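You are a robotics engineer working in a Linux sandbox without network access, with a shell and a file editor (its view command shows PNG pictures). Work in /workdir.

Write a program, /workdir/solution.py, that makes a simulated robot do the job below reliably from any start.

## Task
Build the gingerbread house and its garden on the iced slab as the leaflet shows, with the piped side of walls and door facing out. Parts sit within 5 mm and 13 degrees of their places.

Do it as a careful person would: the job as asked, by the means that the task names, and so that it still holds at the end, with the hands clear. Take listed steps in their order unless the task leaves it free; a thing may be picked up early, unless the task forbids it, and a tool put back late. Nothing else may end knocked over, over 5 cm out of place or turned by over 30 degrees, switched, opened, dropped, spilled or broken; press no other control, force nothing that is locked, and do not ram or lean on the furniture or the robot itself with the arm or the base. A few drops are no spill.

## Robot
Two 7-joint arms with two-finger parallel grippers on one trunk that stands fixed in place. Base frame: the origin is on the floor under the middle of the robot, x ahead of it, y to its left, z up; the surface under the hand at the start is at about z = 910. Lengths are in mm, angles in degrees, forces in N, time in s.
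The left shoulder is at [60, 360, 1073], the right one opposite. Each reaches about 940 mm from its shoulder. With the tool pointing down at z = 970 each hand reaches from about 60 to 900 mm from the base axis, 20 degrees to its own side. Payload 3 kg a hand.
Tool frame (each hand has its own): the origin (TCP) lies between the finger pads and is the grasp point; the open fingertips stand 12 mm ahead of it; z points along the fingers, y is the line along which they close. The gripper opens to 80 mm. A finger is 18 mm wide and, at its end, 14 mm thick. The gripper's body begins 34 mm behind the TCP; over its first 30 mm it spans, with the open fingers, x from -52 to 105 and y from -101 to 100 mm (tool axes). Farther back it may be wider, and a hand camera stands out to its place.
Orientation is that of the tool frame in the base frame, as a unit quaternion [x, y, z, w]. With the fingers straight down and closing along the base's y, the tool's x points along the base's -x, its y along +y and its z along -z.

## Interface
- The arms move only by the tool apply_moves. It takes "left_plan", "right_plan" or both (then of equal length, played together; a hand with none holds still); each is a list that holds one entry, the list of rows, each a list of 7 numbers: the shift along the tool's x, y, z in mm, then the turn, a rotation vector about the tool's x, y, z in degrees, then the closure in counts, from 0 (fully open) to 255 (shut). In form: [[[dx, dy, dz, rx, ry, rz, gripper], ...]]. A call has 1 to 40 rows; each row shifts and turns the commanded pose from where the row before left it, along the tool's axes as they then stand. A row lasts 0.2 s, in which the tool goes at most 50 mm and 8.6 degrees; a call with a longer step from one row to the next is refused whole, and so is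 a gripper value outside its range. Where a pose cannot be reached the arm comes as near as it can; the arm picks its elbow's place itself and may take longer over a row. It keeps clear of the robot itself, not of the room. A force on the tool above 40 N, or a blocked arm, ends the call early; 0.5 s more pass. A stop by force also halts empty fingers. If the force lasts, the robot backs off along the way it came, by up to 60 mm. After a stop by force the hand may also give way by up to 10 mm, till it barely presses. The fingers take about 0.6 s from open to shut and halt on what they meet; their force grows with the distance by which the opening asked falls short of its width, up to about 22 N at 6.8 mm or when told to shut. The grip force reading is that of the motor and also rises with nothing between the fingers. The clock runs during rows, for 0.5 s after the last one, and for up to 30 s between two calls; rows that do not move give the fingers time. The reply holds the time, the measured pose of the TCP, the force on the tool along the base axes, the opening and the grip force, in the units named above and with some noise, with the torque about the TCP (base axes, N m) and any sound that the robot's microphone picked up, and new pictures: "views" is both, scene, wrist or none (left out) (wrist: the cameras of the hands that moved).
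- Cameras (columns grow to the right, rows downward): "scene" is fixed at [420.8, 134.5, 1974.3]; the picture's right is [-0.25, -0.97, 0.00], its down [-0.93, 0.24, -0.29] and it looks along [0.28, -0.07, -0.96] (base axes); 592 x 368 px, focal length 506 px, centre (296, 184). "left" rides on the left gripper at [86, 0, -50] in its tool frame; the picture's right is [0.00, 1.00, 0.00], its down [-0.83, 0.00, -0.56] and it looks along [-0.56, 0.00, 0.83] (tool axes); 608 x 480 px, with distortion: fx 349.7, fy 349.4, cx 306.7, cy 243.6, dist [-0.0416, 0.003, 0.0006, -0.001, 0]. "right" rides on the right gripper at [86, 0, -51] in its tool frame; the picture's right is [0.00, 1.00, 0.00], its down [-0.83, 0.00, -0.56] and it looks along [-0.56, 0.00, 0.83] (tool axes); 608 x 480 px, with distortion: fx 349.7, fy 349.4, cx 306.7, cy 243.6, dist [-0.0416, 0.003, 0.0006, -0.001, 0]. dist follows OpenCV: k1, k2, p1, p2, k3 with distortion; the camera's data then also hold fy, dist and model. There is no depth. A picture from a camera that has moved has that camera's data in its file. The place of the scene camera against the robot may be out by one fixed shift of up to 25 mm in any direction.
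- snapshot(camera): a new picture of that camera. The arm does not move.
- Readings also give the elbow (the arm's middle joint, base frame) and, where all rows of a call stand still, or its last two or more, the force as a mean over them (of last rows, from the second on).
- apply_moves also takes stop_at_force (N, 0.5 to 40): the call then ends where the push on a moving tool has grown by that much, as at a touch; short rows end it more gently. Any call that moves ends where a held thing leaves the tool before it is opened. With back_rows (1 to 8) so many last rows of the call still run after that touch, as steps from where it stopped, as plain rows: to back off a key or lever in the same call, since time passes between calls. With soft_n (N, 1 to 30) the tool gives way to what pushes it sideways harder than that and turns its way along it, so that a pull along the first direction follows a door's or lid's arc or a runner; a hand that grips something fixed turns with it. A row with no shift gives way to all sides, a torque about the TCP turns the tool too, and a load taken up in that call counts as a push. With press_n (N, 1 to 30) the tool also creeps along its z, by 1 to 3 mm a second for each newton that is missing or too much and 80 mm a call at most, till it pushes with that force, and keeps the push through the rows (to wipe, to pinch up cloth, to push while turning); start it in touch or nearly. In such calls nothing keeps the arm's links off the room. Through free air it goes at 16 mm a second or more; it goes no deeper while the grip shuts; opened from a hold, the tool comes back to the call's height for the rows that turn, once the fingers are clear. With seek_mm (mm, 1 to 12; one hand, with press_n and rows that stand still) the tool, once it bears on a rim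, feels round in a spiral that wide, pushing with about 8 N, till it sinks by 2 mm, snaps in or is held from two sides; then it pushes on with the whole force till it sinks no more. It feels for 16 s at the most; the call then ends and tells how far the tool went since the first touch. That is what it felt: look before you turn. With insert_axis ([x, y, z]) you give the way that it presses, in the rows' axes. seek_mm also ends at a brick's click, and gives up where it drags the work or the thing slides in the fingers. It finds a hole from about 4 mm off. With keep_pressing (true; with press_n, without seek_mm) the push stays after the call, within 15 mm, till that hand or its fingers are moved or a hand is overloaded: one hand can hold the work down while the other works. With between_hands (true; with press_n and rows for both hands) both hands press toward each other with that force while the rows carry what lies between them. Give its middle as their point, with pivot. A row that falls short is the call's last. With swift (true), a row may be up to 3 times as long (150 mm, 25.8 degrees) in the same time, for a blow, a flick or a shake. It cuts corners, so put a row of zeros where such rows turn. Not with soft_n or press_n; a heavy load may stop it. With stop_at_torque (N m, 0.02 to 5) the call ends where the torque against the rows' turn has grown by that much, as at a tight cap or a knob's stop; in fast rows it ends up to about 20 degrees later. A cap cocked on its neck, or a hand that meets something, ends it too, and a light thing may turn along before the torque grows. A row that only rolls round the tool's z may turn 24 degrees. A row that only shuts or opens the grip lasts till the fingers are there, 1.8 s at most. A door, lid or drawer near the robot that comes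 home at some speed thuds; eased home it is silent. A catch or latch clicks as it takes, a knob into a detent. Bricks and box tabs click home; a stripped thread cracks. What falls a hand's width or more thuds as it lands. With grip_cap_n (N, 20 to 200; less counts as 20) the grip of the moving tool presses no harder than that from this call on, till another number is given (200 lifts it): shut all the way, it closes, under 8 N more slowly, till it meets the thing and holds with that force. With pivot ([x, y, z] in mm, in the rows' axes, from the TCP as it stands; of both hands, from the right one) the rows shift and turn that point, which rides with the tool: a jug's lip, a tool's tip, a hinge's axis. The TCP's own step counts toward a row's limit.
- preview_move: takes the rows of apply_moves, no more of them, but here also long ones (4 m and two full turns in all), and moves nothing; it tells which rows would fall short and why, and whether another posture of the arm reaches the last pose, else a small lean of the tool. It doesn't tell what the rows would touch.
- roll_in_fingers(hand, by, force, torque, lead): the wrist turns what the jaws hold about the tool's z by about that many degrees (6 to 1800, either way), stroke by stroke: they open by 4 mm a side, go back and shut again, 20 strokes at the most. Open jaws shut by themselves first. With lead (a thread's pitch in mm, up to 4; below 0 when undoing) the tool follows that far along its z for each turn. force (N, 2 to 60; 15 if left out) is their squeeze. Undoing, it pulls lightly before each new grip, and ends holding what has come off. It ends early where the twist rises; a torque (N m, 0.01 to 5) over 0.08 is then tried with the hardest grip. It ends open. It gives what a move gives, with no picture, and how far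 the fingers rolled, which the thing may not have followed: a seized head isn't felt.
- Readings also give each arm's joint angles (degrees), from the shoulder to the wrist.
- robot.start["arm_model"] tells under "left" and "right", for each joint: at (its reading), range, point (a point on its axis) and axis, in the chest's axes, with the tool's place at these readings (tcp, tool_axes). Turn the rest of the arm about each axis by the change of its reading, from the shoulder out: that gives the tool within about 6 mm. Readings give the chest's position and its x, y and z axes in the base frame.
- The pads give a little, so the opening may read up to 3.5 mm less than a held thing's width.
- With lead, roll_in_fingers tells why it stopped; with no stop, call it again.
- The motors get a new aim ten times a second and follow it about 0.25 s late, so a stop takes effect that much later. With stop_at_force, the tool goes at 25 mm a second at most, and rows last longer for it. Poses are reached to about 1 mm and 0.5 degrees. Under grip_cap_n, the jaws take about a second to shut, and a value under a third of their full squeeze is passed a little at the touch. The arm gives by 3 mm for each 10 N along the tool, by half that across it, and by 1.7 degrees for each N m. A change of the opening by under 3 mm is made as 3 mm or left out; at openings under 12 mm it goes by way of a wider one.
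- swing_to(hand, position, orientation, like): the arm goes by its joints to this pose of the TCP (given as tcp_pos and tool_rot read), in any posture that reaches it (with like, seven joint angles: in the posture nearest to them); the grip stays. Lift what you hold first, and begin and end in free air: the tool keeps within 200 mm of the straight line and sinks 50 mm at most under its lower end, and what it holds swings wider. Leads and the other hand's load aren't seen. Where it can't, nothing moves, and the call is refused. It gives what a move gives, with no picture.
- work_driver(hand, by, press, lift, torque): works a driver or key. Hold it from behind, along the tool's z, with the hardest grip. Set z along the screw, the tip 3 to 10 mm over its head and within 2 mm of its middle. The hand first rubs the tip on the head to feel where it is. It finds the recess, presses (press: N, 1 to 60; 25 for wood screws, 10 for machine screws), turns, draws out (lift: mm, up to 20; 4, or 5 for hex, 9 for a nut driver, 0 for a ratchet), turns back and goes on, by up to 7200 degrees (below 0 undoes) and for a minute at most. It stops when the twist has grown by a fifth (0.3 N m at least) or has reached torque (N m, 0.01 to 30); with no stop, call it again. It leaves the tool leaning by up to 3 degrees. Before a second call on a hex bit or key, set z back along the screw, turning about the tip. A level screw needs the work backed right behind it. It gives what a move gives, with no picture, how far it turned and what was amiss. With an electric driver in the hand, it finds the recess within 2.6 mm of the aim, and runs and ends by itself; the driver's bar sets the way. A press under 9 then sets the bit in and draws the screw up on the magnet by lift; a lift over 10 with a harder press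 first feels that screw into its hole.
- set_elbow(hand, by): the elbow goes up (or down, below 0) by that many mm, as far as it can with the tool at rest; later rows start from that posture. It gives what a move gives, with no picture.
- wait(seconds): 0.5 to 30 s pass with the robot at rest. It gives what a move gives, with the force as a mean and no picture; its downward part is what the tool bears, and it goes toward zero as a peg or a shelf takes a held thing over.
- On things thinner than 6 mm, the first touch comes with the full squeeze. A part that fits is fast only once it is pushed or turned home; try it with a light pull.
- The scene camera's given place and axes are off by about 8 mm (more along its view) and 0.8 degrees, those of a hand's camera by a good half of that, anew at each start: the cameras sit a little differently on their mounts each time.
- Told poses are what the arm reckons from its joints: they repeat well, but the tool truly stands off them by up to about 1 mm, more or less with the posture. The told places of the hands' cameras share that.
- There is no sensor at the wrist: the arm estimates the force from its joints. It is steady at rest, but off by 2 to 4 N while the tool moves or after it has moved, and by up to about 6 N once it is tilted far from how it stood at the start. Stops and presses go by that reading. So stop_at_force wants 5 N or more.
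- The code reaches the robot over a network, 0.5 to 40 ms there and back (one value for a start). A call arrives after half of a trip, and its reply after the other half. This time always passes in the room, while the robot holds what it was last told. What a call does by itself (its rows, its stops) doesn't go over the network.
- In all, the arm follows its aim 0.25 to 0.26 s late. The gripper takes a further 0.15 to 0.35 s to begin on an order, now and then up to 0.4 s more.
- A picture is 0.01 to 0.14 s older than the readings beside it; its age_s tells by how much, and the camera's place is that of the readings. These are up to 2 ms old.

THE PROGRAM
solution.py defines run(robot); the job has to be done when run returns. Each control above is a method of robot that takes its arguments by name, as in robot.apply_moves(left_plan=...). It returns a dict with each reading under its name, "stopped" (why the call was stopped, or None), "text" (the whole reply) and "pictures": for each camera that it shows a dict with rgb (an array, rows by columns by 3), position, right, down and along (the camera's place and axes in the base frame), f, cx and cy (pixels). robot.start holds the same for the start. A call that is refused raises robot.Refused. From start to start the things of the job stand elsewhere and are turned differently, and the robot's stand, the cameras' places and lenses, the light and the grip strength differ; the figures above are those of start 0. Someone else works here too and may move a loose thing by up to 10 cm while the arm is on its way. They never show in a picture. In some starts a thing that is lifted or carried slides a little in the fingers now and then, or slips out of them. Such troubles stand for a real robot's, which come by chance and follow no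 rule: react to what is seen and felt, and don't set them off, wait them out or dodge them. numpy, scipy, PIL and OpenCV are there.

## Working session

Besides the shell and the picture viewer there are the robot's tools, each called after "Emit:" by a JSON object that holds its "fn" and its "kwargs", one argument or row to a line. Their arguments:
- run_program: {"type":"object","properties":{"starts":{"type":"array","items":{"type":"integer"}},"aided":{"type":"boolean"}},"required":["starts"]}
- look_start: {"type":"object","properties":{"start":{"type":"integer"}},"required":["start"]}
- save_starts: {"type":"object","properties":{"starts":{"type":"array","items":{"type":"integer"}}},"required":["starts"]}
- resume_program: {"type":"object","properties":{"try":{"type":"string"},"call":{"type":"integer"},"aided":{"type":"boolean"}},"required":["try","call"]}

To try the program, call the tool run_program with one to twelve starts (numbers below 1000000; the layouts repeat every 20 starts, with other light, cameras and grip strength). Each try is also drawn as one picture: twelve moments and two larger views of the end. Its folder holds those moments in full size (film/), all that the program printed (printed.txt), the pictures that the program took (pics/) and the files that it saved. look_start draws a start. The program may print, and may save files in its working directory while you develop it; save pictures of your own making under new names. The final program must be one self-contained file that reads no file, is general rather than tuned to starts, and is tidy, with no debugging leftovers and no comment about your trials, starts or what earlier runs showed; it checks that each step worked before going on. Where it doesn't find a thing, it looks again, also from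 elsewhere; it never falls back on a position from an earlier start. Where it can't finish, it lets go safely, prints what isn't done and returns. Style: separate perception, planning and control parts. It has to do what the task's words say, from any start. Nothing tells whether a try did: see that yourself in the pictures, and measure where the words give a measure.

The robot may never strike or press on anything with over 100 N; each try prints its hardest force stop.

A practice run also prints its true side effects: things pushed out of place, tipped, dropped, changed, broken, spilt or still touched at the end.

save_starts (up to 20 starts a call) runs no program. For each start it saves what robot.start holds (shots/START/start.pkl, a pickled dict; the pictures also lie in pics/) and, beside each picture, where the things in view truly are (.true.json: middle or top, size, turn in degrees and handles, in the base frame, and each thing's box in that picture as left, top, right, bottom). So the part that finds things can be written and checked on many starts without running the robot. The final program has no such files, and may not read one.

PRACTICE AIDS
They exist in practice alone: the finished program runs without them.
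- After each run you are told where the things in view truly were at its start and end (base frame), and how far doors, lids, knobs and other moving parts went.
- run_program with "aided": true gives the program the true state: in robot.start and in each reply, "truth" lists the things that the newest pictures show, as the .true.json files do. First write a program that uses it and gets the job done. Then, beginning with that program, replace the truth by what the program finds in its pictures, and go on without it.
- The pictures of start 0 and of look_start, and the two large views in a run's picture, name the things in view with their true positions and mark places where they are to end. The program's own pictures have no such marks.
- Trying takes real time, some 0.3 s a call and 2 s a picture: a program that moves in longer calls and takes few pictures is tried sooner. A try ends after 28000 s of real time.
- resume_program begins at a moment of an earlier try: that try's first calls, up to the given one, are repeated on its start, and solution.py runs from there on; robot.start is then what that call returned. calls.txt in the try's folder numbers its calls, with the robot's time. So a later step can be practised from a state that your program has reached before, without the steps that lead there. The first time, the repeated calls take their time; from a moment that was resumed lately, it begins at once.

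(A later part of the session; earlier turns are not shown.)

```bash
cd /workdir; cat src/g_job.py
```

```text
# --------------------------------------------------------------------------------------------
# Control: taking, carrying and setting in parts, and sliding the slab and the rack
# --------------------------------------------------------------------------------------------


def persist(what, attempts, step, *arguments):
    """Does a step, again after each setback. Returns whether it worked in the end."""
    for _ in range(attempts):
        try:
            step(*arguments)
            return True
        except Setback as setback:
            print(f"Setback ({what}): {setback}.")
    return False


class Carry:
    """One part on its way as a plan's holds have it: in one hand, or passed on to the other."""

    def __init__(self, finder, part, plan):
        self.finder, self.rig, self.world, self.part = finder, finder.rig, finder.world, part
        self.source, *self.handover, self.target = plan
        self.arm, self.grip = self.source.arm, self.source.grip

    @property
    def in_hand(self):
        """The part's pose in the tool frame. A gumdrop's slight tilt is left out, as it drops onto its foot anyway."""
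        planned, local = inverse(self.grip.pose), self.part.local
        slight = self.part.kind in GUMDROP_KINDS.values() and angle_between(planned[:3, 2], local[:3, 2]) < 12
        return placed_at(local[:3, 3], planned) if slight else local

    def measure(self, doubt=0.4):
        return self.finder.measure(self.part, self.grip, self.arm, self.rig.other(self.arm), doubt)

    def find_in_hand(self):
        if not self.measure(3.0):
            raise Setback("it is not seen in the fingers")

    def still_held(self):
        """Whether the part is still in the fingers; if it has slipped out, it is taken to lie below them."""
        part = self.part
        if part.carrier is self.arm.hand and not self.arm.holds(self.grip.width):
            part.put_on(None)
            part.pose = shift(z=TABLE + 25 - part.middle[2]) @ part.pose
        return part.carrier is self.arm.hand

    def close_on(self, hold):
        """Comes in along the fingers to a hold and closes them on the part."""
        part, arm = self.part, hold.arm
        arm.set_opening(hold.gap)
        arm.follow([hold.tool @ shift(z=-35)], 12)
        if arm.feel_way(hold.tool, 5) > 3:
            arm.back_off()
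            raise Setback("the fingers met something on their way to it")
        if not arm.grasp(hold.grip.width, part.kind.squeeze):
            self.let_go(hold)
            raise Setback("the fingers find no hold on it")
        self.arm, self.grip = arm, hold.grip
        part.carrier, part.local = arm.hand, inverse(hold.grip.pose)

    def pick(self, shots):
        """Takes the part, which the pictures show, and lifts it clear."""
        part, arm, hold = self.part, self.arm, self.source
        on_part = inverse(part.pose) @ hold.part
        self.rig.make_way(arm, hold.tool)
        self.finder.confirm(part, shots, self.rig.look_from(arm, hold.tool @ shift(z=-STANDOFF)))
        hold.part = part.pose @ on_part
        self.close_on(hold)
        arm.follow([shift(z=HOVER) @ hold.tool], 5)
        if not arm.holds(hold.grip.width):
            arm.feel_way(hold.tool, 4)
            self.let_go(hold)
            raise Setback("it does not stay in the fingers")
        if self.handover:
            self.pass_on(*self.handover)

    def pass_on(self, give, take):
        """Hands the part over to the other hand; both arms then draw apart."""
        rig, part = self.rig, self.part
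        rig.withdraw(take.arm)
        rig.travel(give.arm, give.tool)
        rig.travel(take.arm, take.tool @ shift(z=-2 * STANDOFF))
        take.arm.set_opening(take.gap)
        self.find_in_hand()
        take.arm.follow([part.pose @ take.grip.pose @ shift(z=-STANDOFF)], 12)
        self.measure()
        take.part = part.pose
        self.close_on(take)
        self.let_go(give)
        give.arm.back_off()
        rig.withdraw(give.arm)
        rig.withdraw(take.arm)

    def let_go(self, hold):
        """Opens the fingers, at first only so far that the part can come to rest between them, and draws them back."""
        for gap in (min(hold.grip.width + 5, hold.gap), hold.gap):
            hold.arm.set_opening(gap)
        if self.part.carrier is hold.arm.hand:
            self.part.put_on(None)
        hold.arm.back_off()

    def set_down(self, hold):
        """Lowers the part to a pose, or till it meets something, and lets go."""
        tool = hold.part @ inverse(self.in_hand)
        self.rig.travel(self.arm, shift(z=HOVER) @ tool)
        self.arm.feel_way(tool, 4)
        self.let_go(hold)

    def put_back(self):
        """Sets the part down where it came from, or on a free spot if it has changed hands."""
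        if self.still_held():
            self.arm.rise(30)
            spots = (parking_for(self.world, self.part, rest) for rest in self.part.kind.rests[::-1])
            holds = filter(None, (spot.best_hold(self.arm, self.grip, 100) for spot in spots))
            self.set_down(self.source if self.arm is self.source.arm else next(holds, self.target))


class Insertion(Carry):
    """A carry to a part's seat, guided by the holder's camera and the other hand's."""

    def __init__(self, finder, part, plan):
        super().__init__(finder, part, plan)
        self.watcher = self.rig.other(self.target.arm)
        self.goal = inverse(self.world.slab.pose) @ self.target.part

    def tool_for(self, offset):
        """The tool's pose that holds the part at an offset from its goal on the slab."""
        return self.world.slab.pose @ shift(*offset) @ self.goal @ inverse(self.in_hand)

    def watching_pose(self, hover):
        """Where the other camera best sees the part go in, clear of the holder's way to a point over the seat."""
        rig, part = self.rig, self.part
        tools = [self.tool_for(stage) for stage in part.stages]
        sights = [(Thing(part.name, part.shape, part.colours, tool @ part.local),
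                   [*self.world.scene(part), Thing("hand", self.arm.hand.shape, pose=tool)],
                   (tool @ CAMERA_IN_TOOL)[:3, 3]) for tool in tools]
        path = np.concatenate([rig.path_to(self.arm, self.tool_for(hover))[::-3], tools])
        views = rig.viewpoints(self.watcher, sights[-1][0].middle, (230, 280, 340), path)
        return views.best_for(sights, self.watcher.pose)

    def approach(self):
        """Posts the other camera, checks the slab with it, and takes the part over its seat."""
        rig, hover = self.rig, self.part.stages[0] + HOVER * UP
        for _ in range(3):
            try:
                post = self.watching_pose(hover)
            except Setback:
                rig.withdraw(self.arm)
                post = self.watching_pose(hover)
            if self.finder.follow(self.world.slab, [rig.look_from(self.watcher, post)]) < 10:
                rig.travel(self.arm, self.tool_for(hover))
                rig.travel(self.watcher, post)
                return
        raise Setback("the slab does not stay in one place")

    def line_up(self, offset):
        """Brings the part exactly to an offset from its goal, as both cameras see it."""
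        around = Surroundings(self.world, self.part, self.part.pose[None])
        for tolerance in (2.5, 5, 8, 12):
            if around.room(self.tool_for((0, 0, 0)), self.target.gap) < -1:
                raise Setback("it has slid so far in the fingers that the hand has no room")
            tool = self.tool_for(offset)
            self.arm.settle(tool, self.part.local[:3, 3])
            self.measure()
            if stride(tool, self.tool_for(offset)) < tolerance:
                self.arm.settle(self.tool_for(offset), self.part.local[:3, 3])
                return
        raise Setback("it does not hold still in the fingers")

    def lower(self):
        """Takes the part over its seat and down into it, till it bears lightly on it."""
        part, arm = self.part, self.arm
        if not self.still_held():
            return
        self.approach()
        self.find_in_hand()
        for stage, onward in itertools.pairwise([*part.stages, -UP]):
            self.line_up(stage)
            if arm.feel_way(self.tool_for(onward)) > 4:
                break
        self.measure()
        distance, angle = misfit(part, self.world.slab.pose @ self.goal)
        if distance > 3 or np.radians(angle) * part.shape.radius > 6:
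            arm.follow([shift(z=HOVER) @ arm.pose], 5)
            raise Setback(f"it stopped {distance:.0f} mm and {angle:.0f} degrees from its place")

    def set_in(self):
        part = self.part
        lowered = persist(f"lowering the {part.name}", 2, self.lower)
        if not self.still_held():
            raise Setback("it slipped out of the fingers")
        if not lowered:
            raise Setback("it does not go in as it is held")
        self.let_go(self.target)
        part.pose = self.world.slab.pose @ part.seat
        if not self.finder.in_place(part, [self.rig.shot(self.watcher), self.rig.look_from(self.arm, self.arm.pose)]):
            raise Setback("it is not seen in its place after it was let go")


class Slider:
    """Slides the slab or the rack over the table with the left hand, and keeps count of how far.

    The fingertips bear on a handle point of the tray. Work on it has to be within a reach of the shoulder.
    """

    def __init__(self, finder, tray, handle, reach):
        self.finder, self.rig, self.world, self.tray = finder, finder.rig, finder.world, tray
        self.handle, self.reach = handle, reach
        self.arm, self.moved = self.rig.left, np.zeros(3)

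    def relocate(self, move):
        """Finds the tray again after it was meant to slide by a move."""
        tray, before = self.tray, self.tray.middle
        tray.pose = shift(*move) @ tray.pose
        self.finder.refind(tray, self.arm)
        self.moved += tray.middle - before

    def draw_near(self, pose):
        """Draws the tray till work at a pose on it is near enough. Returns whether that was needed."""
        tray, arm = self.tray, self.arm
        for attempt in range(4):
            others = [thing for thing in self.world.scene(tray) if thing.carrier is not tray]
            move = plan_draw(tray, arm.shoulder, (pose[0, 3], 0, 0), self.reach, others)
            tool = tray.pose @ shift(*self.handle) @ DOWN @ shift(z=-FINGERTIP)
            if np.linalg.norm(move) < 15 or Surroundings(self.world, tray, tray.pose[None]).room(tool, 80) < 2:
                return attempt > 0
            self.rig.make_way(arm, shift(*move) @ tool)
            if self.finder.follow(tray, [self.rig.look_from(arm, shift(z=HOVER) @ tool)]) < 8:
                self.rig.travel(arm, shift(z=HOVER) @ tool)
                arm.follow([shift(z=6) @ tool], 6)
                arm.press(shift(z=-4) @ tool)
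                arm.play(paced([arm.pose, shift(*move + 6 * unit(move)) @ arm.pose], 6))
                arm.rise(30)
                self.relocate(move)
        return True

    def push_back(self):
        """Pushes the slab by its front edge to near where it stood."""
        slab, arm = self.tray, self.arm
        for _ in range(3):
            ahead = slab.pose[:3, 0]
            move = -(self.moved @ ahead + 8) * ahead
            if np.linalg.norm(self.moved) < 42 or move @ ahead < 8:
                return
            tool = slab.pose @ shift(-166.5, 0, -7) @ turn(y=160) @ shift(9, 0, -FINGERTIP)
            self.rig.look_from(arm, shift(*-15 * ahead) @ tool)
            arm.feel_way(shift(*move - UP) @ tool, 2.5, 25)
            arm.play(paced([arm.pose, shift(*-20 * ahead) @ arm.pose], 3))
            self.relocate(move)
        raise Setback("it does not slide")


# --------------------------------------------------------------------------------------------
# The job
# --------------------------------------------------------------------------------------------


class Builder:
    """Carries out the leaflet's steps in their order, and tries again where one does not work."""

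    def __init__(self, robot):
        self.world = world = World()
        self.rig = Rig(robot, world)
        self.finder = Finder(self.rig)
        self.slab = Slider(self.finder, world.slab, (-128, 0, 0), 765)
        self.rack = Slider(self.finder, world.rack, (-215, -135, 8), 780)
        self.mishap = False

    def steps(self):
        """The slab goes back to its place before the fences and sticks are set, as these tip easily."""
        parts = self.world.parts
        loose = [part for part in parts if part.home is None]
        settings = [(f"set in the {part.name}", self.add, part) for part in parts]
        return [("look round", self.finder.survey),
                *[(f"find the {part.name}", self.finder.locate, part) for part in loose],
                *[(f"ready the {part.name}", self.ready, part) for part in loose],
                *settings[:-4], ("push the slab back", self.slab.push_back), ("check the house", self.review, parts[:-4]),
                *settings[-4:], ("check all parts", self.review, parts)]

    def build(self):
        steps = self.steps()
        while steps and persist(steps[0][0], 6, *steps[0][1:]):
            steps.pop(0)
        clearing_up = [("push the slab back", self.slab.push_back),
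                       *[(f"take the {arm.side} hand away", self.rig.withdraw, arm) for arm in self.rig.arms]]
        steps += [step for step in clearing_up if not persist(step[0], 3, *step[1:])]
        print("Not done: " + "; ".join(step[0] for step in steps) + "." if steps else "The house and its garden stand.")

    @contextlib.contextmanager
    def holding(self, carry, shots):
        """Picks a part up, and puts it back if it is still in the hand afterwards."""
        try:
            carry.pick(shots)
            yield
        finally:
            persist(f"put the {carry.part.name} back", 3, carry.put_back)

    def plan(self, part, target):
        """The holds that take a part to a target: with one hand if that is possible, else with both."""
        source, spot = source_of(self.world, part), apply(self.world.slab.pose, (-200, 0, 100))
        arms, grips = self.rig.arms, part.kind.grips + spare_grips(part)
        return (plan_transfer(arms, part.kind.grips, source, target, 12) or plan_transfer(arms, grips, source, target)
                or plan_handover(arms, grips, source, target, spot, self.rig.heights(22)))

    def rearrange(self, part, shots, beside_slab=False):
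        """Makes a part easier to take: sets it down on a free spot, or else drags it into the open."""
        rests = [rest for rest in part.kind.rests if resting_height(part.shape, rest) < 15]
        plan = next(filter(None, (self.plan(part, parking_for(self.world, part, rest, beside_slab)) for rest in rests)), None)
        if plan:
            carry = Carry(self.finder, part, plan)
            with self.holding(carry, shots):
                carry.set_down(carry.target)
        else:
            self.drag(part, shots)

    def drag(self, part, shots):
        """Drags a part under the shut fingertips, which bear only very lightly on a soft one."""
        plan = plan_drag(self.rig.arms, self.world, part)
        if not plan:
            raise Setback("no hand can take it as it lies")
        arm, tool, move = plan
        self.rig.make_way(arm, shift(*move) @ tool)
        self.finder.confirm(part, shots, self.rig.look_from(arm, shift(z=STANDOFF) @ tool))
        arm.set_opening(0)
        arm.follow([shift(z=10) @ tool], 10)
        arm.feel_way(shift(z=-1.2 if part.kind.squeeze else -3) @ tool)
        part.put_on(None)
        part.pose = shift(*move) @ part.pose
        arm.play(paced([arm.pose, shift(*move) @ arm.pose], 6), stop_at_force=15)
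        arm.rise(30)

    def nudge(self, part):
        """Pushes a part that leans in its slot upright with the shut fingertips."""
        plan = plan_nudge(self.rig.arms, self.world, part)
        if not plan:
            raise Setback("it leans, and no hand can get at it")
        arm, tool, move = plan
        self.rig.make_way(arm, tool)
        self.rig.travel(arm, shift(z=STANDOFF) @ tool)
        arm.set_opening(0)
        if arm.feel_way(tool, 5) < 3:
            arm.feel_way(shift(*move) @ tool, 1)
            arm.feel_way(tool, 2)
            part.local = part.seat
        arm.rise(STANDOFF)

    def ready(self, part):
        """Sees to it that a loose part is out of the slab's way and, if it is a gumdrop, on its foot."""
        for _ in range(3):
            upright = part.known and (part.kind is WAFERS or part.pose[2, 2] > 0.9)
            if upright and not in_slabs_way(self.world, apply(part.pose, part.shape.corners)):
                return
            self.rearrange(part, self.finder.locate(part), beside_slab=True)
            self.finder.locate(part)
        raise Setback("it does not come to rest as wanted")

    def add(self, part):
        """Sets in the next part. After a mishap with it, those that stood already are checked first."""
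        earlier = self.world.parts[:self.world.parts.index(part)]
        if self.mishap and earlier:
            self.finder.locate(part)
            self.review(earlier)
        self.mishap = True
        self.install(part)
        self.mishap = False

    def install(self, part):
        """Brings a part to its seat from wherever it is, in several goes if it lies awkwardly."""
        slab = self.world.slab
        for _ in range(3):
            shots = self.finder.locate(part)
            if seated(part, slab):
                part.put_on(slab)
                return
            drawn = [self.slab.draw_near(part.seat), part.carrier is self.world.rack and self.rack.draw_near(part.local)]
            if any(drawn):
                shots = self.finder.locate(part)
            plan = self.plan(part, seat_of(self.world, part))
            if plan:
                insertion = Insertion(self.finder, part, plan)
                with self.holding(insertion, shots):
                    insertion.set_in()
                return
            if leaning(part, slab):
                self.nudge(part)
            else:
                self.rearrange(part, shots)
        raise Setback("no hand can take it to its place")

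    def review(self, parts):
        """Looks at the work from all round, and sets in again those of some parts that are out of place."""
        slab = self.world.slab
        shots = [self.rig.look_at(arm, slab.middle + 20 * UP, 280, *side)
                 for arm in self.rig.arms for side in ((-50, 50), (0, 45), (50, 50))]
        self.finder.follow(slab, shots)
        for part in [part for part in parts if not (part.known and self.finder.in_place(part, shots))]:
            self.install(part)


def run(robot):
    Builder(robot).build()
```

```bash
cd /workdir; cat w/dbg.py; echo ------; cat w/rdrop.py; echo ------; cat w/ds.py; echo -----; cat w/bench.py; echo ----; cat w/sub.py; cat w/sum.sh w/cl.sh; cat w/x.py
```

```text
# ---- debugging aids
import pickle as _pk, time as _time, traceback as _tb
np.set_printoptions(precision=2, suppress=True, linewidth=200)
_N = dict(call=0, shot=0, truth={}, part=None)
_F = open('log.txt', 'w')
def _log(*a): _F.write(' '.join([f"[{_N['call']} {_time.process_time():.0f}s]", *map(str, a)]) + '\n'); _F.flush()
_print = print
_P = []
class _Stop(Exception): pass
LIMIT, RESUME, DROPS, UNTIL, SKIP, TRIES, FROM = 9, None, {}, None, (), 4, None
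def print(*a):
    _log('PRINT', *a); _P.append(a[0])
    if len(_P) > LIMIT: raise _Stop()
class _Spy:
    def __init__(s, r): s.r = r; s.start = r.start; s.Refused = r.Refused; s.last = r.start
    def __getattr__(s, n):
        def f(**k):
            _N['call'] += 1
            rep = getattr(s.r, n)(**k)
            if rep.get('truth'): _N['truth'] = rep['truth']
            if n != 'snapshot':
                s.last = rep
                t = [l[:260] for l in rep.get('text', '').split('\n') if l and not l.startswith(('left_', 'right_', 'chest', 't:', 'left joints allow', 'right joints allow', 'stops so far', 'truth'))]
                if t: _log('   TEXT', t)
            return rep
        return f
_rig_init = Rig.__init__
def _ri(s, robot, world): _rig_init(s, _Spy(robot), world); _N['rig'] = s
Rig.__init__ = _ri
_shot = Rig.shot
def _sh(s, arm, picture=None):
    picture = picture or s.robot.snapshot(camera=arm.side)["pictures"][arm.side]
    shot = _shot(s, arm, picture); _N['shot'] += 1; shot.n = _N['shot']
    w = s.world
    _pk.dump(dict(jpg=cv2.imencode('.jpg', np.asarray(picture['rgb']), [cv2.IMWRITE_JPEG_QUALITY, 97, cv2.IMWRITE_JPEG_SAMPLING_FACTOR, cv2.IMWRITE_JPEG_SAMPLING_FACTOR_444])[1],
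        picture={k: v for k, v in picture.items() if k != 'rgb'}, side=arm.side, call=_N['call'], truth=_N['truth'],
        hands=[(a.gap, a.pose) for a in s.arms], mounts=[(a.camera.mount.value, a.camera.gains) for a in s.arms],
        world={t.name: (t.pose, t.carrier.name if t.carrier else None) for t in w.scene() + [w.backdrop] if t.known}), open(f's{shot.n:03d}.pkl', 'wb'))
    return shot
Rig.shot = _sh
_fit = fit
def fit(unknowns, shots, scene, *a, **k):
    r = _fit(unknowns, shots, scene, *a, **k)
    if not _N.get('quiet'): _log('  fit', [getattr(s, 'n', 0) for s in shots], *[f'{u.thing.name} ' + '+'.join(f'{sum(m.matched for m in u.matches if m.shot is s)}/{sum(m.expected for m in u.matches if m.shot is s)}' for s in shots) + f' d{u.offset.value}' for u in unknowns])
    else: _N['quiet'].append(f'{unknowns[0].matched}/{unknowns[0].expected}')
    return r
def _true(part):
    T = _N['truth']; T = T.get('things', []) if isinstance(T, dict) else T
    T = [t for t in T if 'centre' in t and part.name.split()[-1] in t['name']]
    if not T or not part.known: return ''
    t = min(T, key=lambda t: np.linalg.norm(t['centre'] - part.middle))
    return f"belief-truth {part.middle - t['centre']} size {t.get('size')}"
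def _wrap(cls, name, after=None, before=None):
    f = getattr(cls, name)
    def g(s, *a, **k):
        if before: before(s, *a, **k)
        r = f(s, *a, **k)
        if after: after(s, r, *a, **k)
        return r
    setattr(cls, name, g)
def _q(s, r, part, shots, guesses):
    q = _N.pop('quiet'); _log('  recognise', [x.n for x in shots], part.name, f'{r:.2f}', *q[1:], part.middle, 'x', part.pose[:3, 0], 'z', part.pose[:3, 2], _true(part))
_wrap(Finder, 'recognise', _q, lambda s, *a: _N.__setitem__('quiet', ['']))
_wrap(Carry, 'measure', lambda s, r, *a: _log('  measured', untwist(inverse(s.world.slab.pose @ s.goal) @ s.part.pose) if hasattr(s, 'goal') else '', 'in hand', untwist(s.part.local @ s.grip.pose), _true(s.part)))
_wrap(Finder, 'in_place', lambda s, r, part, shots: _log('  IN PLACE', part.name, r, np.array(misfit(part, s.world.slab.pose @ part.seat)), apply(part.local, part.shape.middle) - apply(part.seat, part.shape.middle), _true(part)))
_wrap(Arm, 'feel_way', lambda s, r, *a, **k: _log('  feel', s.side, f'short {r:.1f}', s.force))
_wrap(Arm, 'play', lambda s, r, poses, **k: _M.write(f"{_N['call']} {s.side} {len(poses)} {untwist(inverse(poses[-1]) @ s.pose) if poses else None} {s.pose[:3, 3]} {s.force} {s.gap} {s.rig.robot.last[s.side + '_finger_force']} {s.joints.round().astype(int)} {str(r)[:30] if r else ''}\n"))
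_M = open('moves.txt', 'w', buffering=1)
_wrap(Arm, 'press', lambda s, r, *a, **k: _log('  press', s.side, s.force, s.pose[:3, 3]))
_wrap(Arm, 'set_opening', lambda s, r, gap: gap != 80 and _log('  opening', s.side, gap, s.gap, s.rig.robot.last[s.side + '_finger_force']))
_wrap(Builder, 'plan', lambda s, t, part, target: _log('  plan', part.name, *([f'| {h.arm.side} g{h.grip.cost:.1f} c{h.cost:.1f} gap{h.gap} at{h.grip.pose[:3, 3]} z{h.tool[:3, 2]}' for h in t] if t else ['NONE'])))
_wrap(Arm, 'holds', lambda s, r, *a: (not r or s.grip_force < 5) and _log('  holds', s.side, r, a, s.gap, s.grip_force))
_wrap(Slider, 'relocate', lambda s, r, move: _log('  slid', s.tray.name, move, s.moved, heading(s.tray.pose[:3, 0])))
_persist = persist
def _things(w): return [w.slab, w.rack, w.board, w.backdrop, *w.parts]
def _save(what):
    b = _N['builder']; _N['step'] = _N.get('step', 0) + 1
    _pk.dump(dict(what=what, call=_N['call'], shot=_N['shot'], world={t.name: (t.local, t.carrier.name if t.carrier else None) for t in _things(b.world)},
        arms=[(a.camera.mount.value, a.camera.gains, a.closure) for a in b.rig.arms], moved=b.slab.moved, mishap=b.mishap,
        start={k: b.rig.robot.start[k] for k in ('arm_model', 'chest position')}), open(f"st{_N['call']:04d}.pkl", 'wb'))
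def persist(what, attempts, step, *a):
    if attempts < 6: return _persist(what, attempts, step, *a)
    if UNTIL and UNTIL in what: raise _Stop()
    if any(k in what for k in SKIP): return True
    def logged(*a): _log('=====', what); _save(what); step(*a)
    if not _persist(what, TRIES, logged, *a): print('FAILED', what); _N['builder'].mishap = False
    return True
_binit, _steps = Builder.__init__, Builder.steps
def _bi(s, robot):
    _N['builder'] = s
    if not RESUME: return _binit(s, robot)
    d = _N['resumed'] = _pk.load(open('/workdir/runs/' + RESUME, 'rb'))
    for k, v in d['start'].items(): robot.start.setdefault(k, v)
    _binit(s, robot); _N['call'], _N['shot'] = d['call'], d['shot']; names = {t.name: t for t in _things(s.world)}
    for n, (p, c) in d['world'].items(): names[n].local, names[n].carrier = p, names.get(c)
    for a, (m, g, c) in zip(s.rig.arms, d['arms']): a.camera.mount.value, a.camera.gains, a.closure = m, g, c
    s.slab.moved, s.mishap, s.rig.lowest = d['moved'], d['mishap'], TABLE + 50
def _st(s):
    steps = _steps(s)
    return steps[[x[0] for x in steps].index(FROM or _N['resumed']['what']):] if RESUME else steps
Builder.__init__, Builder.steps = _bi, _st
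_travel = Rig.travel
def _tr(s, arm, target):
    load = s.world.load(arm.hand)
    if load and load[0].name in DROPS:
        path = s.path_to(arm, target); far = np.linalg.norm((path - path[0])[:, :2, 3], axis=1)
        s.make_way(arm, path); arm.follow(path[:max(3, np.searchsorted(far, min(DROPS.pop(load[0].name), far[-1])))], 24)
        _log('  DROP at', load[0].middle); arm.set_opening(80)
        raise Setback('forced drop')
    _travel(s, arm, target)
Rig.travel = _tr
_run = run
def run(robot):
    try: _run(robot)
    except _Stop: pass
    except Exception: _log(_tb.format_exc()); _print(_tb.format_exc()[-600:])
    _print(len(_P), 'prints;', *[p for p in _P if p.startswith('FAILED')], _P[-1:])
    _log('END', _N['rig'].robot.last.get('t'))
------
LIMIT=26
_run2=run
def run(robot):
    rng=np.random.default_rng(int(abs(np.sum(robot.start['left_joint angles'])+np.sum(robot.start['right_tcp_pos']))*10)+int(np.asarray(robot.start['pictures']['left']['rgb']).sum()))
    names=[p.name for p in World().parts]
    DROPS.update({names[k]:int(rng.uniform(60,220)) for k in rng.choice(18,5,replace=False)})
    _log('DROPS',DROPS)
    _run2(robot)
------
"loads the shots that dbg.py saved in a run folder"
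from lib import *
def world_of(d):
    w=World();names={t.name:t for t in [w.slab,w.rack,w.board,w.backdrop,*w.parts]}
    for n,(p,c) in d['world'].items(): names[n].local=p
    for n,(p,c) in d['world'].items():
        if c in names: names[n].put_on(names[c])
    return w
class Run:
        s.d={int(f[-7:-4]):f for f in glob.glob(f'/workdir/runs/{path}/s[0-9]*.pkl')}
        s.cams={'left':Camera(),'right':Camera()}
        s.last=s.raw(max(s.d))
        for c,(m,g) in zip(s.cams.values(),s.last['mounts']): c.mount.value=m;c.gains=g
    def raw(s,n): return pickle.load(open(s.d[n],'rb'))
    def world(s,n=None): return world_of(s.last if n is None else s.raw(n))
    def shot(s,n):
        d=s.raw(n);p=dict(d['picture']);p['rgb']=cv2.imdecode(d['jpg'],1)
        sh=Shot(p,s.cams[d['side']],[Thing('hand',hand_shape(round(g)),pose=q) for g,q in d['hands']]);sh.n=n
        return sh
def crop(shot,point,h=60,scale=3,things=(),img=None):
    im=np.uint8(shot.rgb[:,:,::-1]) if img is None else np.uint8(np.dstack([img]*3)*255)
    im=cv2.resize(im,None,fx=scale,fy=scale,interpolation=cv2.INTER_CUBIC)
    for t in things:
        for c in t.colours:
            l,_=outline(t,c,[],shot.pose[:3,3])
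            for p in shot.project(apply(t.pose,l)): cv2.circle(im,tuple(np.int32((p+.5)*scale)),1,(255,0,255),-1)
    c=np.int32(shot.project(np.array(point,float))*scale);H=h*scale
    im=cv2.copyMakeBorder(im,H,H,H,H,0);c=np.clip(c,0,[im.shape[1]-2*H,im.shape[0]-2*H])
    return cv2.rotate(im[c[1]:c[1]+2*H,c[0]:c[0]+2*H],cv2.ROTATE_180)
def recal(st):
    r=Run(f'008_start{st}');m,P=pickle.load(open('recal.pkl','rb'))[st]
    for k,c in r.cams.items(): c.mount.value=m[k]
    w=r.world();w.slab.pose=P
    return r,w
def plan_view(shot,frame,xr,yr,z,s=3,shape=None):
    a=np.arange(yr[1],yr[0],-1/s);b=np.arange(xr[1],xr[0],-1/s);A,B=np.meshgrid(a,b)
    uv=shot.project(apply(frame,np.dstack([B,A,A*0+z]))).astype('f4')
    im=np.uint8(np.clip(cv2.remap(shot.rgb,uv[...,0],uv[...,1],cv2.INTER_CUBIC),0,255))[:,:,::-1].copy()
    for v in range(int(yr[0])//20*20+20,int(yr[1]),20): x=int((yr[1]-v)*s);cv2.putText(im,str(v),(x-10,im.shape[0]-12),0,.35,(255,0,0));cv2.line(im,(x,im.shape[0]-8),(x,im.shape[0]),(255,0,0))
    for v in range(int(xr[0])//20*20+20,int(xr[1]),20): y=int((xr[1]-v)*s);cv2.putText(im,str(v),(9,y+3),0,.35,(255,0,0));cv2.line(im,(0,y),(8,y),(255,0,0))
    if shape:
        for c,p in shape.pieces:
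            cv2.polylines(im,[cv2.convexHull(np.int32(np.c_[(yr[1]-p[:,1])*s,(xr[1]-p[:,0])*s]))],True,(0,255,0),1)
    return im
def refit_tray(w,tray,shots):
    parts=w.load(tray);pieces=[(c,apply(p.local,k)) for p in parts for c,k in p.shape.pieces]
    t=Thing('t',Shape(tray.shape.pieces+pieces),('brown','green'),tray.pose);u=Unknown(t,[10,10,.5,0,0,4]);fit([u],shots,[],(8,4,3,2));tray.pose=t.pose
    t.colours=('wood','brown','green');u2=Unknown(t,[.01]*6);fit([u2],shots,[],(4,2));return u,u2
def state_world(run,call):
    d=pickle.load(open(f'/workdir/runs/{run}/st{call:04d}.pkl','rb'));w=World();names={t.name:t for t in [w.slab,w.rack,w.board,w.backdrop,*w.parts]}
    for n,(p,c) in d['world'].items(): names[n].local,names[n].carrier=p,names.get(c)
    return w
class FA:
    def __init__(s,side): s.side=side;s.shoulder=np.array([60,360 if side=='left' else -360,1073.])
ARMS=[FA('left'),FA('right')]
def show(plan): return [f'{h.arm.side} g{h.grip.cost:.1f} c{h.cost:.1f} gap{h.gap} {h.part[:3,3]} z{h.tool[:3,2]}' for h in plan] if plan else None
-----
"bench.py [make] [name filter]: re-runs Finder.inspect on saved three-picture inspections of tumbled parts"
from ds import *
import re
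KEY={'plain gable':'plain gable','star gable':'star gable','side wall':'side wall','chimney':'chimney','door':'chocolate door','roof':'roof','wafer':'wafer','green tree':'green tree','white tree':'white tree','red gum':'red gum','green gum':'green gum','yellow gum':'yellow gum','fence':'fence','stick':'stick'}
def truths(d,name):
    T=d['truth'];T=T.get('things',[]) if isinstance(T,dict) else T
    k=[v for a,v in KEY.items() if a in name][0]
    return [np.array(t['centre'],float) for t in T if k in t['name'] and 'centre' in t]
if 'make' in sys.argv:
    cases=[]
    for run in sorted(glob.glob('/workdir/runs/0[2-9]*')):
        name=run.split('/')[-1]
        if int(name[:3])<23 or not glob.glob(run+'/s[0-9]*.pkl'): continue
        r=Run(name);seen={};last=None;built=False
        for l in open(run+'/log.txt'):
            built|='set in' in l
            m=re.search(r'recognise \[(\d+), (\d+), (\d+)\] (\D+?) (\d\.\d+)',l)
            if not m or m.group(1)==last or not built: continue
            last=m.group(1);ns=[int(m.group(k)) for k in (1,2,3)];part=m.group(4);d=r.raw(ns[0])
            if part not in d['world'] or (part.endswith('drop') or 'wafer' in part) and 'Setback' not in ''.join(open(run+'/log.txt').read().split(l)[0].split('=====')[-2:]): continue
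            w=world_of(d);p=[q for q in w.parts if q.name==part][0]
            T=[t for n in ns for t in truths(r.raw(n),part)];t=min(T,key=lambda t:np.linalg.norm(t-p.middle),default=None)
            if t is not None and np.linalg.norm((t-p.middle)[:2])>75: t=None
            key=(part,tuple(np.round((p.middle if t is None else t)/8)),t is None);seen[key]=seen.get(key,0)+1
            if seen[key]<=(1 if t is None else 2): cases.append((name,ns,part,t))
    pickle.dump(cases,open('bench.pkl','wb'));print(len(cases));sys.exit()
class FRig:
    def __init__(s,w,shots): s.world,s.shots=w,list(shots);s.arms=ARMS
    def nearer_arm(s,p): return ARMS[0]
    def look_at(s,*a): return s.shots.pop(0)
def case(c):
    name,ns,part,t=c;r=Run(name);w=r.world(ns[0]);p=[q for q in w.parts if q.name==part][0];f=Finder(FRig(w,[r.shot(n) for n in ns]));sup=[]
    rec=f.recognise
    def spy(*a): v=rec(*a);sup.append((v,p.pose));return v
    f.recognise=spy;t0=time.time()
    try: ok=bool(f.inspect(p))
    except IndexError: ok=None
    e=np.linalg.norm(apply(sup[-1][1],p.shape.middle)-t) if t is not None else np.nan
    v='ok' if ok and e<3 or not ok and t is None else 'MISS' if not ok else 'WRONG' if t is not None else 'FALSE?'
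    return f'{v:6} {name} {ns[0]} {part} err {e:.1f} sup {np.array([s for s,_ in sup])} {t} up {sup[-1][1][2,:3]} {time.time()-t0:.0f}s'
if __name__=='__main__':
    from multiprocessing import Pool
    cv2.setNumThreads(1)
    C=[c for c in pickle.load(open('bench.pkl','rb')) if all(a in f'{c[0]} {c[1][0]} {c[2]} {"neg" if c[3] is None else "pos"}' for a in sys.argv[1:])]
    with Pool(2) as P:
        for l in P.imap(case,C): print(l,flush=True)
----
def sub(f,a,b):
    f='/workdir/src/'+f;s=open(f).read(); assert s.count(a)==1,(f,a,s.count(a)); open(f,'w').write(s.replace(a,b))
def between(f,a,b,new):
    f='/workdir/src/'+f;s=open(f).read(); assert s.count(a)==1,(f,a,s.count(a)); i=s.index(a);j=s.index(b,i+1) if b else len(s); open(f,'w').write(s[:i]+new+s[j:])
#!/bin/bash
# sum.sh run : steps with trouble
grep -E "PRINT|IN PLACE.*False|END|DROP|slid|heard|Trace|Error" /workdir/runs/$1/log.txt | sed 's/ size .*//; s/  */ /g' | cut -c1-${W:-200}
#!/bin/bash
# cl.sh run fromcall tocall [grep -v] : compact log
awk -v a=$2 -v b=$3 '{n=substr($1,2)+0} n>=a && n<=b' /workdir/runs/$1/log.txt | sed -E 's/ size .*//; s/  */ /g; s/-0\. /0 /g; s/ 0\. / 0 /g; s/( [0-9]+\/[0-9]+){4,}/ ../; s/([0-9]\.[0-9])[0-9]+ /\1 /g' | grep -Ev "IN PLACE.*True| fit |opening|${4:-XXXX}" | cut -c1-${W:-230}
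RESUME='028_start144/st0866.pkl'
FROM='check the house'
UNTIL='right fence'
```

```bash
cd /workdir/w; cat lib.py; ls -la bench.pkl; (nohup python bench.py > bench0.txt 2>&1 &); W=210 ./cl.sh 035_start137 330 620 "fit|recognise" | head -120
```

```text
import glob,pickle,json,time,sys
src=''.join(open(f).read() for f in sorted(glob.glob('/workdir/src/[a-y]_*.py')))
import types
S=types.ModuleType('S');sys.modules['S']=S;exec(compile(src,'S','exec'),S.__dict__)
globals().update({k:v for k,v in S.__dict__.items() if not k.startswith('__')})
np.set_printoptions(precision=2,suppress=True,linewidth=170)
def load(pat): return [pickle.load(open(f,'rb')) for f in sorted(glob.glob(pat))]
def mkshot(p,cam,gap=80):
    s=Shot(p,cam);s.hands=[Thing('hand',hand_shape(round(p.get('gap',gap))),pose=s.told@inverse(CAMERA_IN_TOOL))];return s
def draw(shot,unknowns,scale=2,crop=None,rot=True):
    im=cv2.resize(np.uint8(shot.rgb[:,:,::-1]),None,fx=scale,fy=scale,interpolation=cv2.INTER_CUBIC)
    for u in unknowns:
        for m in u.matches:
            if m.shot is not shot: continue
            for p,r in zip(shot.project(apply(u.thing.pose,m.local)),m.residuals()):
                cv2.circle(im,tuple(np.int32((p+.5)*scale-.5+.5)),1,(0,255,0) if abs(r)<.6 else (255,255,0) if abs(r)<1.2 else (255,0,255),-1)
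    if crop is not None:
        c=np.int32(shot.project(crop[0])*scale);h=crop[1];im=cv2.copyMakeBorder(im,h,h,h,h,0);c=np.clip(c,0,[im.shape[1]-2*h,im.shape[0]-2*h]);im=im[c[1]:c[1]+2*h,c[0]:c[0]+2*h]
    return cv2.rotate(im,cv2.ROTATE_180) if rot else im
def tile(ims,cols,out):
    ims=list(ims)
    while len(ims)%cols: ims.append(np.zeros_like(ims[0]))
    cv2.imwrite(out,np.vstack([np.hstack(ims[i:i+cols]) for i in range(0,len(ims),cols)]))
-rw-r--r-- 1 agent agent 11800 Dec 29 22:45 bench.pkl
[337 109s] measured [ 0.1 0.6 91.4 0.1 -0.2 0.47] in hand [-0.2 0.2 -0.4 0.0 0.1 -0.3 ] belief-truth [-0.4 -0.1 0.42]
[344 110s] measured [-0.1 0.2 70. -0.1 -0.1 -0.25] in hand [-0.0 0.3 -0.5 0.1 -0.0 -0.02] belief-truth [0.3 0.0 0 ]
[350 110s] feel left short 1.0 [-0.1 0 0.3]
[354 110s] measured [-0.1 -0.0 10.9 -0.3 -0.2 0.08] in hand [ 0.0 0.2 -0.0 -0.0 -0.2 0.09] belief-truth [ 0.1 0.2 -0.08]
[360 110s] feel left short 1.0 [ 1. -1.1 -0.2]
[362 110s] measured [-0.6 0.5 -0.5 -0.1 0.2 0.07] in hand [ 0.0 0.1 0.1 0.0 -0.3 0.11] belief-truth [ 0.5 -0.7 -0.59]
[371 111s] ===== set in the right side wall
[375 114s] plan right side wall | left g0.0 c0.0 gap25 at[ 0 0. 43.] z[-0.0 0 -1. ] | left g0.0 c0.1 gap25 at[ 0 0. 43.] z[0 0 -1.]
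[381 114s] feel left short 0.3 [-1.2 -0.3 1.1]
[393 115s] measured [ 0.3 -0.3 90.9 -0.2 0.0 -0.03] in hand [-1. 0.3 -0.4 -0.0 0.0 -0.14] belief-truth [ 0.8 0.5 -0.08]
[400 116s] measured [-0.1 0.3 70.0 -0.1 -0.0 0.04] in hand [-0.8 0.2 -0.7 -0.1 0.0 -0.21] belief-truth [ 0.2 -0.0 0.04]
[406 116s] feel left short 0.6 [-1.7 -0.4 1. ]
[413 116s] measured [ 0.0 -0.3 10.6 -0.3 0.3 -0.21] in hand [-0.5 0.1 -0.4 -0.1 -0.3 0.04] belief-truth [-0.1 0.3 -0.34]
[419 116s] feel left short 1.3 [-0.9 -0.3 3.5]
[421 117s] measured [ 0.3 0.4 0.2 0 0.0 -0.42] in hand [-0.4 0.2 -0.5 -0.1 -0.3 0.25] belief-truth [0.1 0.5 0.21]
[430 117s] ===== set in the chimney
[434 119s] plan chimney | right g0.0 c0.0 gap40 at[ 0 0. 92.] z[0 0 -1.] | right g0.0 c0.0 gap40 at[ 0 0. 92.] z[0 0 -1.]
[440 119s] feel right short 0.3 [-0.5 -0.8 1.8]
[452 120s] measured [ 1.3 -1.3 30.3 -0.3 0.7 -0.99] in hand [-1.0 -0.0 -0.3 -0.1 0.3 1.01] belief-truth [0.6 0.3 0.85]
[459 121s] measured [ 0.3 0.2 10.8 -0.0 -0.0 0.33] in hand [-1.1 -0.0 -0.4 -0.0 0.4 0.64] belief-truth [0.5 0.4 1.39]
[465 121s] feel right short 1.4 [-0.7 0.3 3.5]
[467 121s] measured [ 0.5 0.0 0.2 -0.1 -0.3 -0.41] in hand [-1.2 -0.0 -0.3 0.1 0.0 0.79] belief-truth [0.6 0.4 0.73]
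[476 122s] ===== set in the door
[480 125s] plan door | left g3.0 c1.1 gap50 at[-7.5 0 27. ] z[ 0.2 -0.0 -0.97] | left g3.0 c1.0 gap50 at[-7.5 0 27. ] z[ 0.2 0 -0.97]
[486 125s] feel left short 0.8 [-1.5 -0.8 1.8]
[495 126s] DROP at [629.8 132.6 984.44]
[496 126s] PRINT Setback (lowering the door): forced drop.
[500 126s] holds left False (32,) 79.9 0.0
[500 126s] PRINT Setback (set in the door): it slipped out of the fingers.
[500 126s] ===== set in the door
[526 142s] plan door NONE
[526 145s] plan door NONE
[526 148s] plan door NONE
[532 151s] TEXT ["stopped in row 6 (left hand): the force on the tool changed by as much as was asked; the commanded pose now lies on the row's line, as far along as the tool got"]
[532 151s] feel left short 3.6 [-1.7 -0.6 1.9]
[541 158s] plan door NONE
[541 160s] plan door | left g3.8 c3.8 gap68 at[-11.7 -5.4 25. ] z[ 0.0 -0.2 -0.97] | left g3.8 c0.5 gap68 at[-11.7 -5.4 25. ] z[-0.2 0 -0.96]
[547 160s] feel left short 0.4 [-0.3 0.6 0.6]
[554 160s] feel left short 0.3 [-1.5 0.7 1.3]
[566 165s] plan door | right g5.3 c6.0 gap50 at[-12.5 0 26.08] z[ 0 0.7 -0.71] | right g5.3 c3.5 gap50 at[-12.5 0 26.08] z[ 0.7 0 -0.7 ]
[573 165s] feel right short 0.5 [-2.5 0.4 -1.1]
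[585 173s] measured [-45.9 -0.6 38.8 0.1 3.4 -0.41] in hand [2.6 0.1 4.0 0.4 3.1 0.27] belief-truth [ 0.1 -0.0 -0.19]
[592 180s] measured [-45.6 -0.1 25.8 -0.1 0.3 0.2 ] in hand [2.7 0.0 3.9 0.3 3.2 0.04] belief-truth [ 0.1 0.5 -0.2 ]
[598 180s] feel right short 0.9 [-0.3 -1.3 3.2]
[605 186s] measured [ 0.2 0.7 10.9 0.4 -0.0 0.4 ] in hand [2.7 0 3.9 0 3.2 0 ] belief-truth [0.7 0.4 2.9 ]
[611 186s] TEXT ["stopped in row 4 (right hand): the force on the tool changed by as much as was asked; the commanded pose now lies on the row's line, as far along as the tool got"]
[611 186s] feel right short 8.9 [ 4.2 -1.6 2.5]
[613 193s] measured [-0.0 -0.6 7.8 0.1 0.3 -0.26] in hand [2.7 0 3.9 0 3.2 0 ] belief-truth [-0.3 0.1 2.8 ]
[614 193s] PRINT Setback (lowering the door): it stopped 8 mm and 0 degrees from its place.
[620 201s] measured [-45.3 -0.5 42.5 0 0.4 0 ] in hand [4.7 0.2 6.0 0.1 3.8 0.14] belief-truth [ 0.3 0.0 -0.49]
```

```bash
cd /workdir/w; W=200 ./cl.sh 035_start137 620 900 "fit|recognise|measured" | grep -v "feel.*short 0" | head -70; grep -n -i "crack\|snap\|heard\|sound" ../runs/035_start137/log.txt ../runs/035_start145/log.txt | cut -c1-250 | head -20
```

```text
[644 216s] TEXT ["stopped in row 5 (right hand): the force on the tool changed by as much as was asked; the commanded pose now lies on the row's line, as far along as the tool got"]
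[644 216s] feel right short 5.6 [ 1.3 -2.2 0.3]
[647 223s] PRINT Setback (lowering the door): it stopped 4 mm and 1 degrees from its place.
[657 224s] PRINT Setback (set in the door): it does not go in as it is held.
[657 224s] ===== set in the door
[686 241s] plan door NONE
[686 244s] plan door NONE
[686 247s] plan door NONE
[686 248s] PRINT Setback (set in the door): no hand can take it as it lies.
[686 248s] ===== set in the door
[714 266s] plan door | left g3.6 c5.8 gap50 at[-9.7 0 3.92] z[ 0 0 -1.] | left g3.6 c0.9 gap50 at[-9.7 0 3.92] z[-0.3 -0.5 -0.77] | right g2.7 c0.9 gap50 at[-6. 0 31.] z[-0.0 0.6 -0.76] | right g2.7 c
[743 280s] holds right False (32, 0.5) 24.5 17.8
[749 280s] holds left False (32,) 24.5 17.6
[749 280s] PRINT Setback (set in the door): the fingers find no hold on it.
[749 280s] PRINT FAILED set in the door
[749 280s] ===== set in the right roof panel
[755 282s] plan right roof panel | right g1.6 c0.0 gap36 at[0 -1.8 23.76] z[-0.0 -0.2 -0.97] | right g1.6 c0.1 gap36 at[0 -1.8 23.76] z[0 0.3 -0.92]
[769 284s] TEXT ['heard: thud']
[771 284s] PRINT Setback (lowering the right roof panel): the right hand has lost its hold.
[775 284s] holds right False (18,) 0.0 0.1
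[775 284s] PRINT Setback (set in the right roof panel): it slipped out of the fingers.
[775 284s] ===== set in the right roof panel
[795 296s] IN PLACE left side wall False [ 4.2 13.85] [-0.4 3.8 1.62] belief-truth [-0.6 -2.0 1.62]
[795 299s] IN PLACE door False [147.1 119.23] [-146.8 -0.7 -10. ] belief-truth [-213.2 -40.6 -6. ]
[800 301s] plan left side wall | left g0.0 c0.0 gap25 at[ 0 0. 43.] z[ 0 -0.2 -0.97] | left g0.0 c0.0 gap25 at[ 0 0. 43.] z[0 0 -1.]
[836 304s] feel left short 2.0 [-3.1 0.1 5.1]
../runs/035_start137/log.txt:707:[769 284s]    TEXT ['heard: thud']
../runs/035_start137/log.txt:872:[1132 679s]    TEXT ['heard: thud']
```

```bash
cd /workdir/runs; awk '$1>=728 && $1<=750' 035_start137/moves.txt | sed -E 's/  */ /g' | cut -c1-170; grep -n "TEXT" 035_start137/log.txt | sed -n 1,60p | cut -c1-220 | grep -v "stopped in row" | head; ls 035_start137 | grep -v "^s[0-9t]" ; W=260 ../w/cl.sh 035_start137 714 749 "XXXX" | cut -c1-330
```

```text
728 right 18 [-0.7 -2.31 -0.11 -0.02 -0.17 0.52] [ 524.2 -40. 1127.6] [-1.9 -1.4 0.4] 79.9 0.1 [ 19 -6 6 124 48 56 -72] 
729 right 1 [ 0.09 -0.44 -0.21 0.4 0.25 -0.23] [ 524.6 -40.3 1127.6] [-1.5 -1.2 0.9] 50.0 0.0 [ 19 -6 6 124 47 56 -72] 
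730 right 1 [ 0.03 0.09 0. -0. 0. 0. ] [ 524.5 -40.3 1127.6] [-1.6 -1.2 0.9] 50.0 0.1 [ 19 -6 6 124 47 56 -72] 
733 right 7 [ 0.14 0.61 -0.04 -0.33 -0.08 -0.01] [ 518.5 -1.7 1082.4] [-1. -0.1 -0.2] 50.0 0.0 [ 22 -1 9 124 51 50 -74] 
736 right 1 [ 0.05 -0.11 -0.21 -0. 0. -0. ] [ 518.6 -1.9 1082.5] [-1. -0.2 -0.3] 50.0 0.1 [ 22 -1 9 124 51 50 -74] 
737 right 5 [ 0.4 -0.48 -0.29 -0.05 -0.02 -0.21] [ 518.2 13.5 1063.2] [-0.6 -1.5 0.3] 50.0 0.1 [ 23 2 10 124 52 47 -75] 
738 right 9 [-0.53 0.32 0.33 0.3 -0.19 0.09] [ 515.5 37.4 1036.9] [ 0.5 -0.2 -0.6] 50.0 0.1 [ 24 6 11 123 54 42 -76] 
739 right 1 [ 0.1 -0.14 0.01 -0. -0. -0. ] [ 515.6 37.3 1036.8] [ 0.3 -0.1 -0.7] 26.3 17.8 [ 24 6 11 123 54 42 -76] 
740 right 1 [ 0. -0. 0. -0. -0. -0.] [ 515.6 37.3 1036.8] [ 0.3 -0.1 -0.7] 25.2 17.3 [ 24 6 11 123 54 42 -76] 
741 right 1 [ 0. -0. 0. -0. -0. -0.] [ 515.6 37.3 1036.8] [ 0.3 -0.1 -0.6] 24.5 17.9 [ 24 6 11 123 54 42 -76] 
742 right 1 [ 0. -0. 0. -0. -0. -0.] [ 515.6 37.3 1036.8] [ 0.3 -0.2 -0.6] 24.5 18.2 [ 24 6 11 123 54 42 -76] 
743 right 1 [ 0. -0. 0. -0. -0. -0.] [ 515.6 37.3 1036.8] [ 0.3 -0.2 -0.7] 24.5 17.8 [ 24 6 11 123 54 42 -76] 
744 right 1 [ 0. -0. 0. -0. -0. -0.] [ 515.6 37.3 1036.8] [ 0.3 -0.2 -0.7] 36.7 0.0 [ 24 6 11 123 54 42 -76] 
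745 right 1 [ 0. -0. 0. -0. -0. -0.] [ 515.6 37.3 1036.8] [ 0.3 -0.2 -0.7] 36.7 0.1 [ 24 6 11 123 54 42 -76] 
746 right 1 [ 0. -0. 0. -0. -0. -0.] [ 515.6 37.3 1036.8] [ 0.3 -0.2 -0.7] 49.7 0.1 [ 24 6 11 123 54 42 -76] 
747 right 1 [ 0. -0. 0. -0. -0. -0.] [ 515.6 37.3 1036.8] [ 0.3 -0.2 -0.7] 49.7 0.2 [ 24 6 11 123 54 42 -76] 
748 right 8 [-0.37 -0.05 0.07 -0. -0. -0. ] [ 519.2 -1.3 1082.5] [-1.4 -0.1 -1.1] 49.7 0.1 [ 22 -1 9 124 51 49 -74] 
749 left 1 [ 0. -0. 0. -0.05 -0.03 -0.15] [ 517.6 61.9 1023.2] [-3.2 2.3 -0.5] 24.5 17.6 [ 21 7 1 120 43 68 -98] 
750 left 19 [-1.8 0.4 0.8 -0.23 -0.34 0.46] [ 391.8 500.4 1169.2] [-1.5 -0.2 0.4] 24.5 17.8 [-14 -37 -7 139 -4 78 -19] 
707:[769 284s]    TEXT ['heard: thud']
872:[1132 679s]    TEXT ['heard: thud']
1195:[1594 976s]    TEXT ['left hand out of reach, approached as far as the arm can: row 8 (row 8: the arm would meet the other arm; short by 6.0 mm and 4.0 degrees)']
calls.txt
film
film.png
log.txt
moves.txt
pics
printed.txt
solution.py
[714 262s] recognise [198, 199, 200] door 0.8 .. [430.4 198.7 912.89] x [ 0 0.0 -1. ] z [-0.0 -1. -0.01] belief-truth [ 0.4 -0.2 -0.11]
[714 266s] plan door | left g3.6 c5.8 gap50 at[-9.7 0 3.92] z[ 0 0 -1.] | left g3.6 c0.9 gap50 at[-9.7 0 3.92] z[-0.3 -0.5 -0.77] | right g2.7 c0.9 gap50 at[-6. 0 31.] z[-0.0 0.6 -0.76] | right g2.7 c2.9 gap50 at[-6. 0 31.] z[ 0.2 0 -0.97]
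[720 266s] feel left short 0.6 [-1. -0.2 1.4]
[732 273s] measured [-146.2 20.0 93.9 38.0 50.4 -100.9 ] in hand [-0.9 -0.0 0.2 -0.0 0.0 -0.15] belief-truth [-0.2 -0.3 0.46]
[735 280s] measured [-146.3 19.7 94.1 37.8 50.8 -101.01] in hand [-1.2 0.0 0.2 0.1 0.1 -0.37] belief-truth [-0.2 -0.6 0.64]
[738 280s] feel right short 0.7 [ 0.5 -0.2 -0.6]
[743 280s] holds right False (32, 0.5) 24.5 17.8
[749 280s] holds left False (32,) 24.5 17.6
[749 280s] PRINT Setback (set in the door): the fingers find no hold on it.
[749 280s] PRINT FAILED set in the door
[749 280s] ===== set in the right roof panel
```

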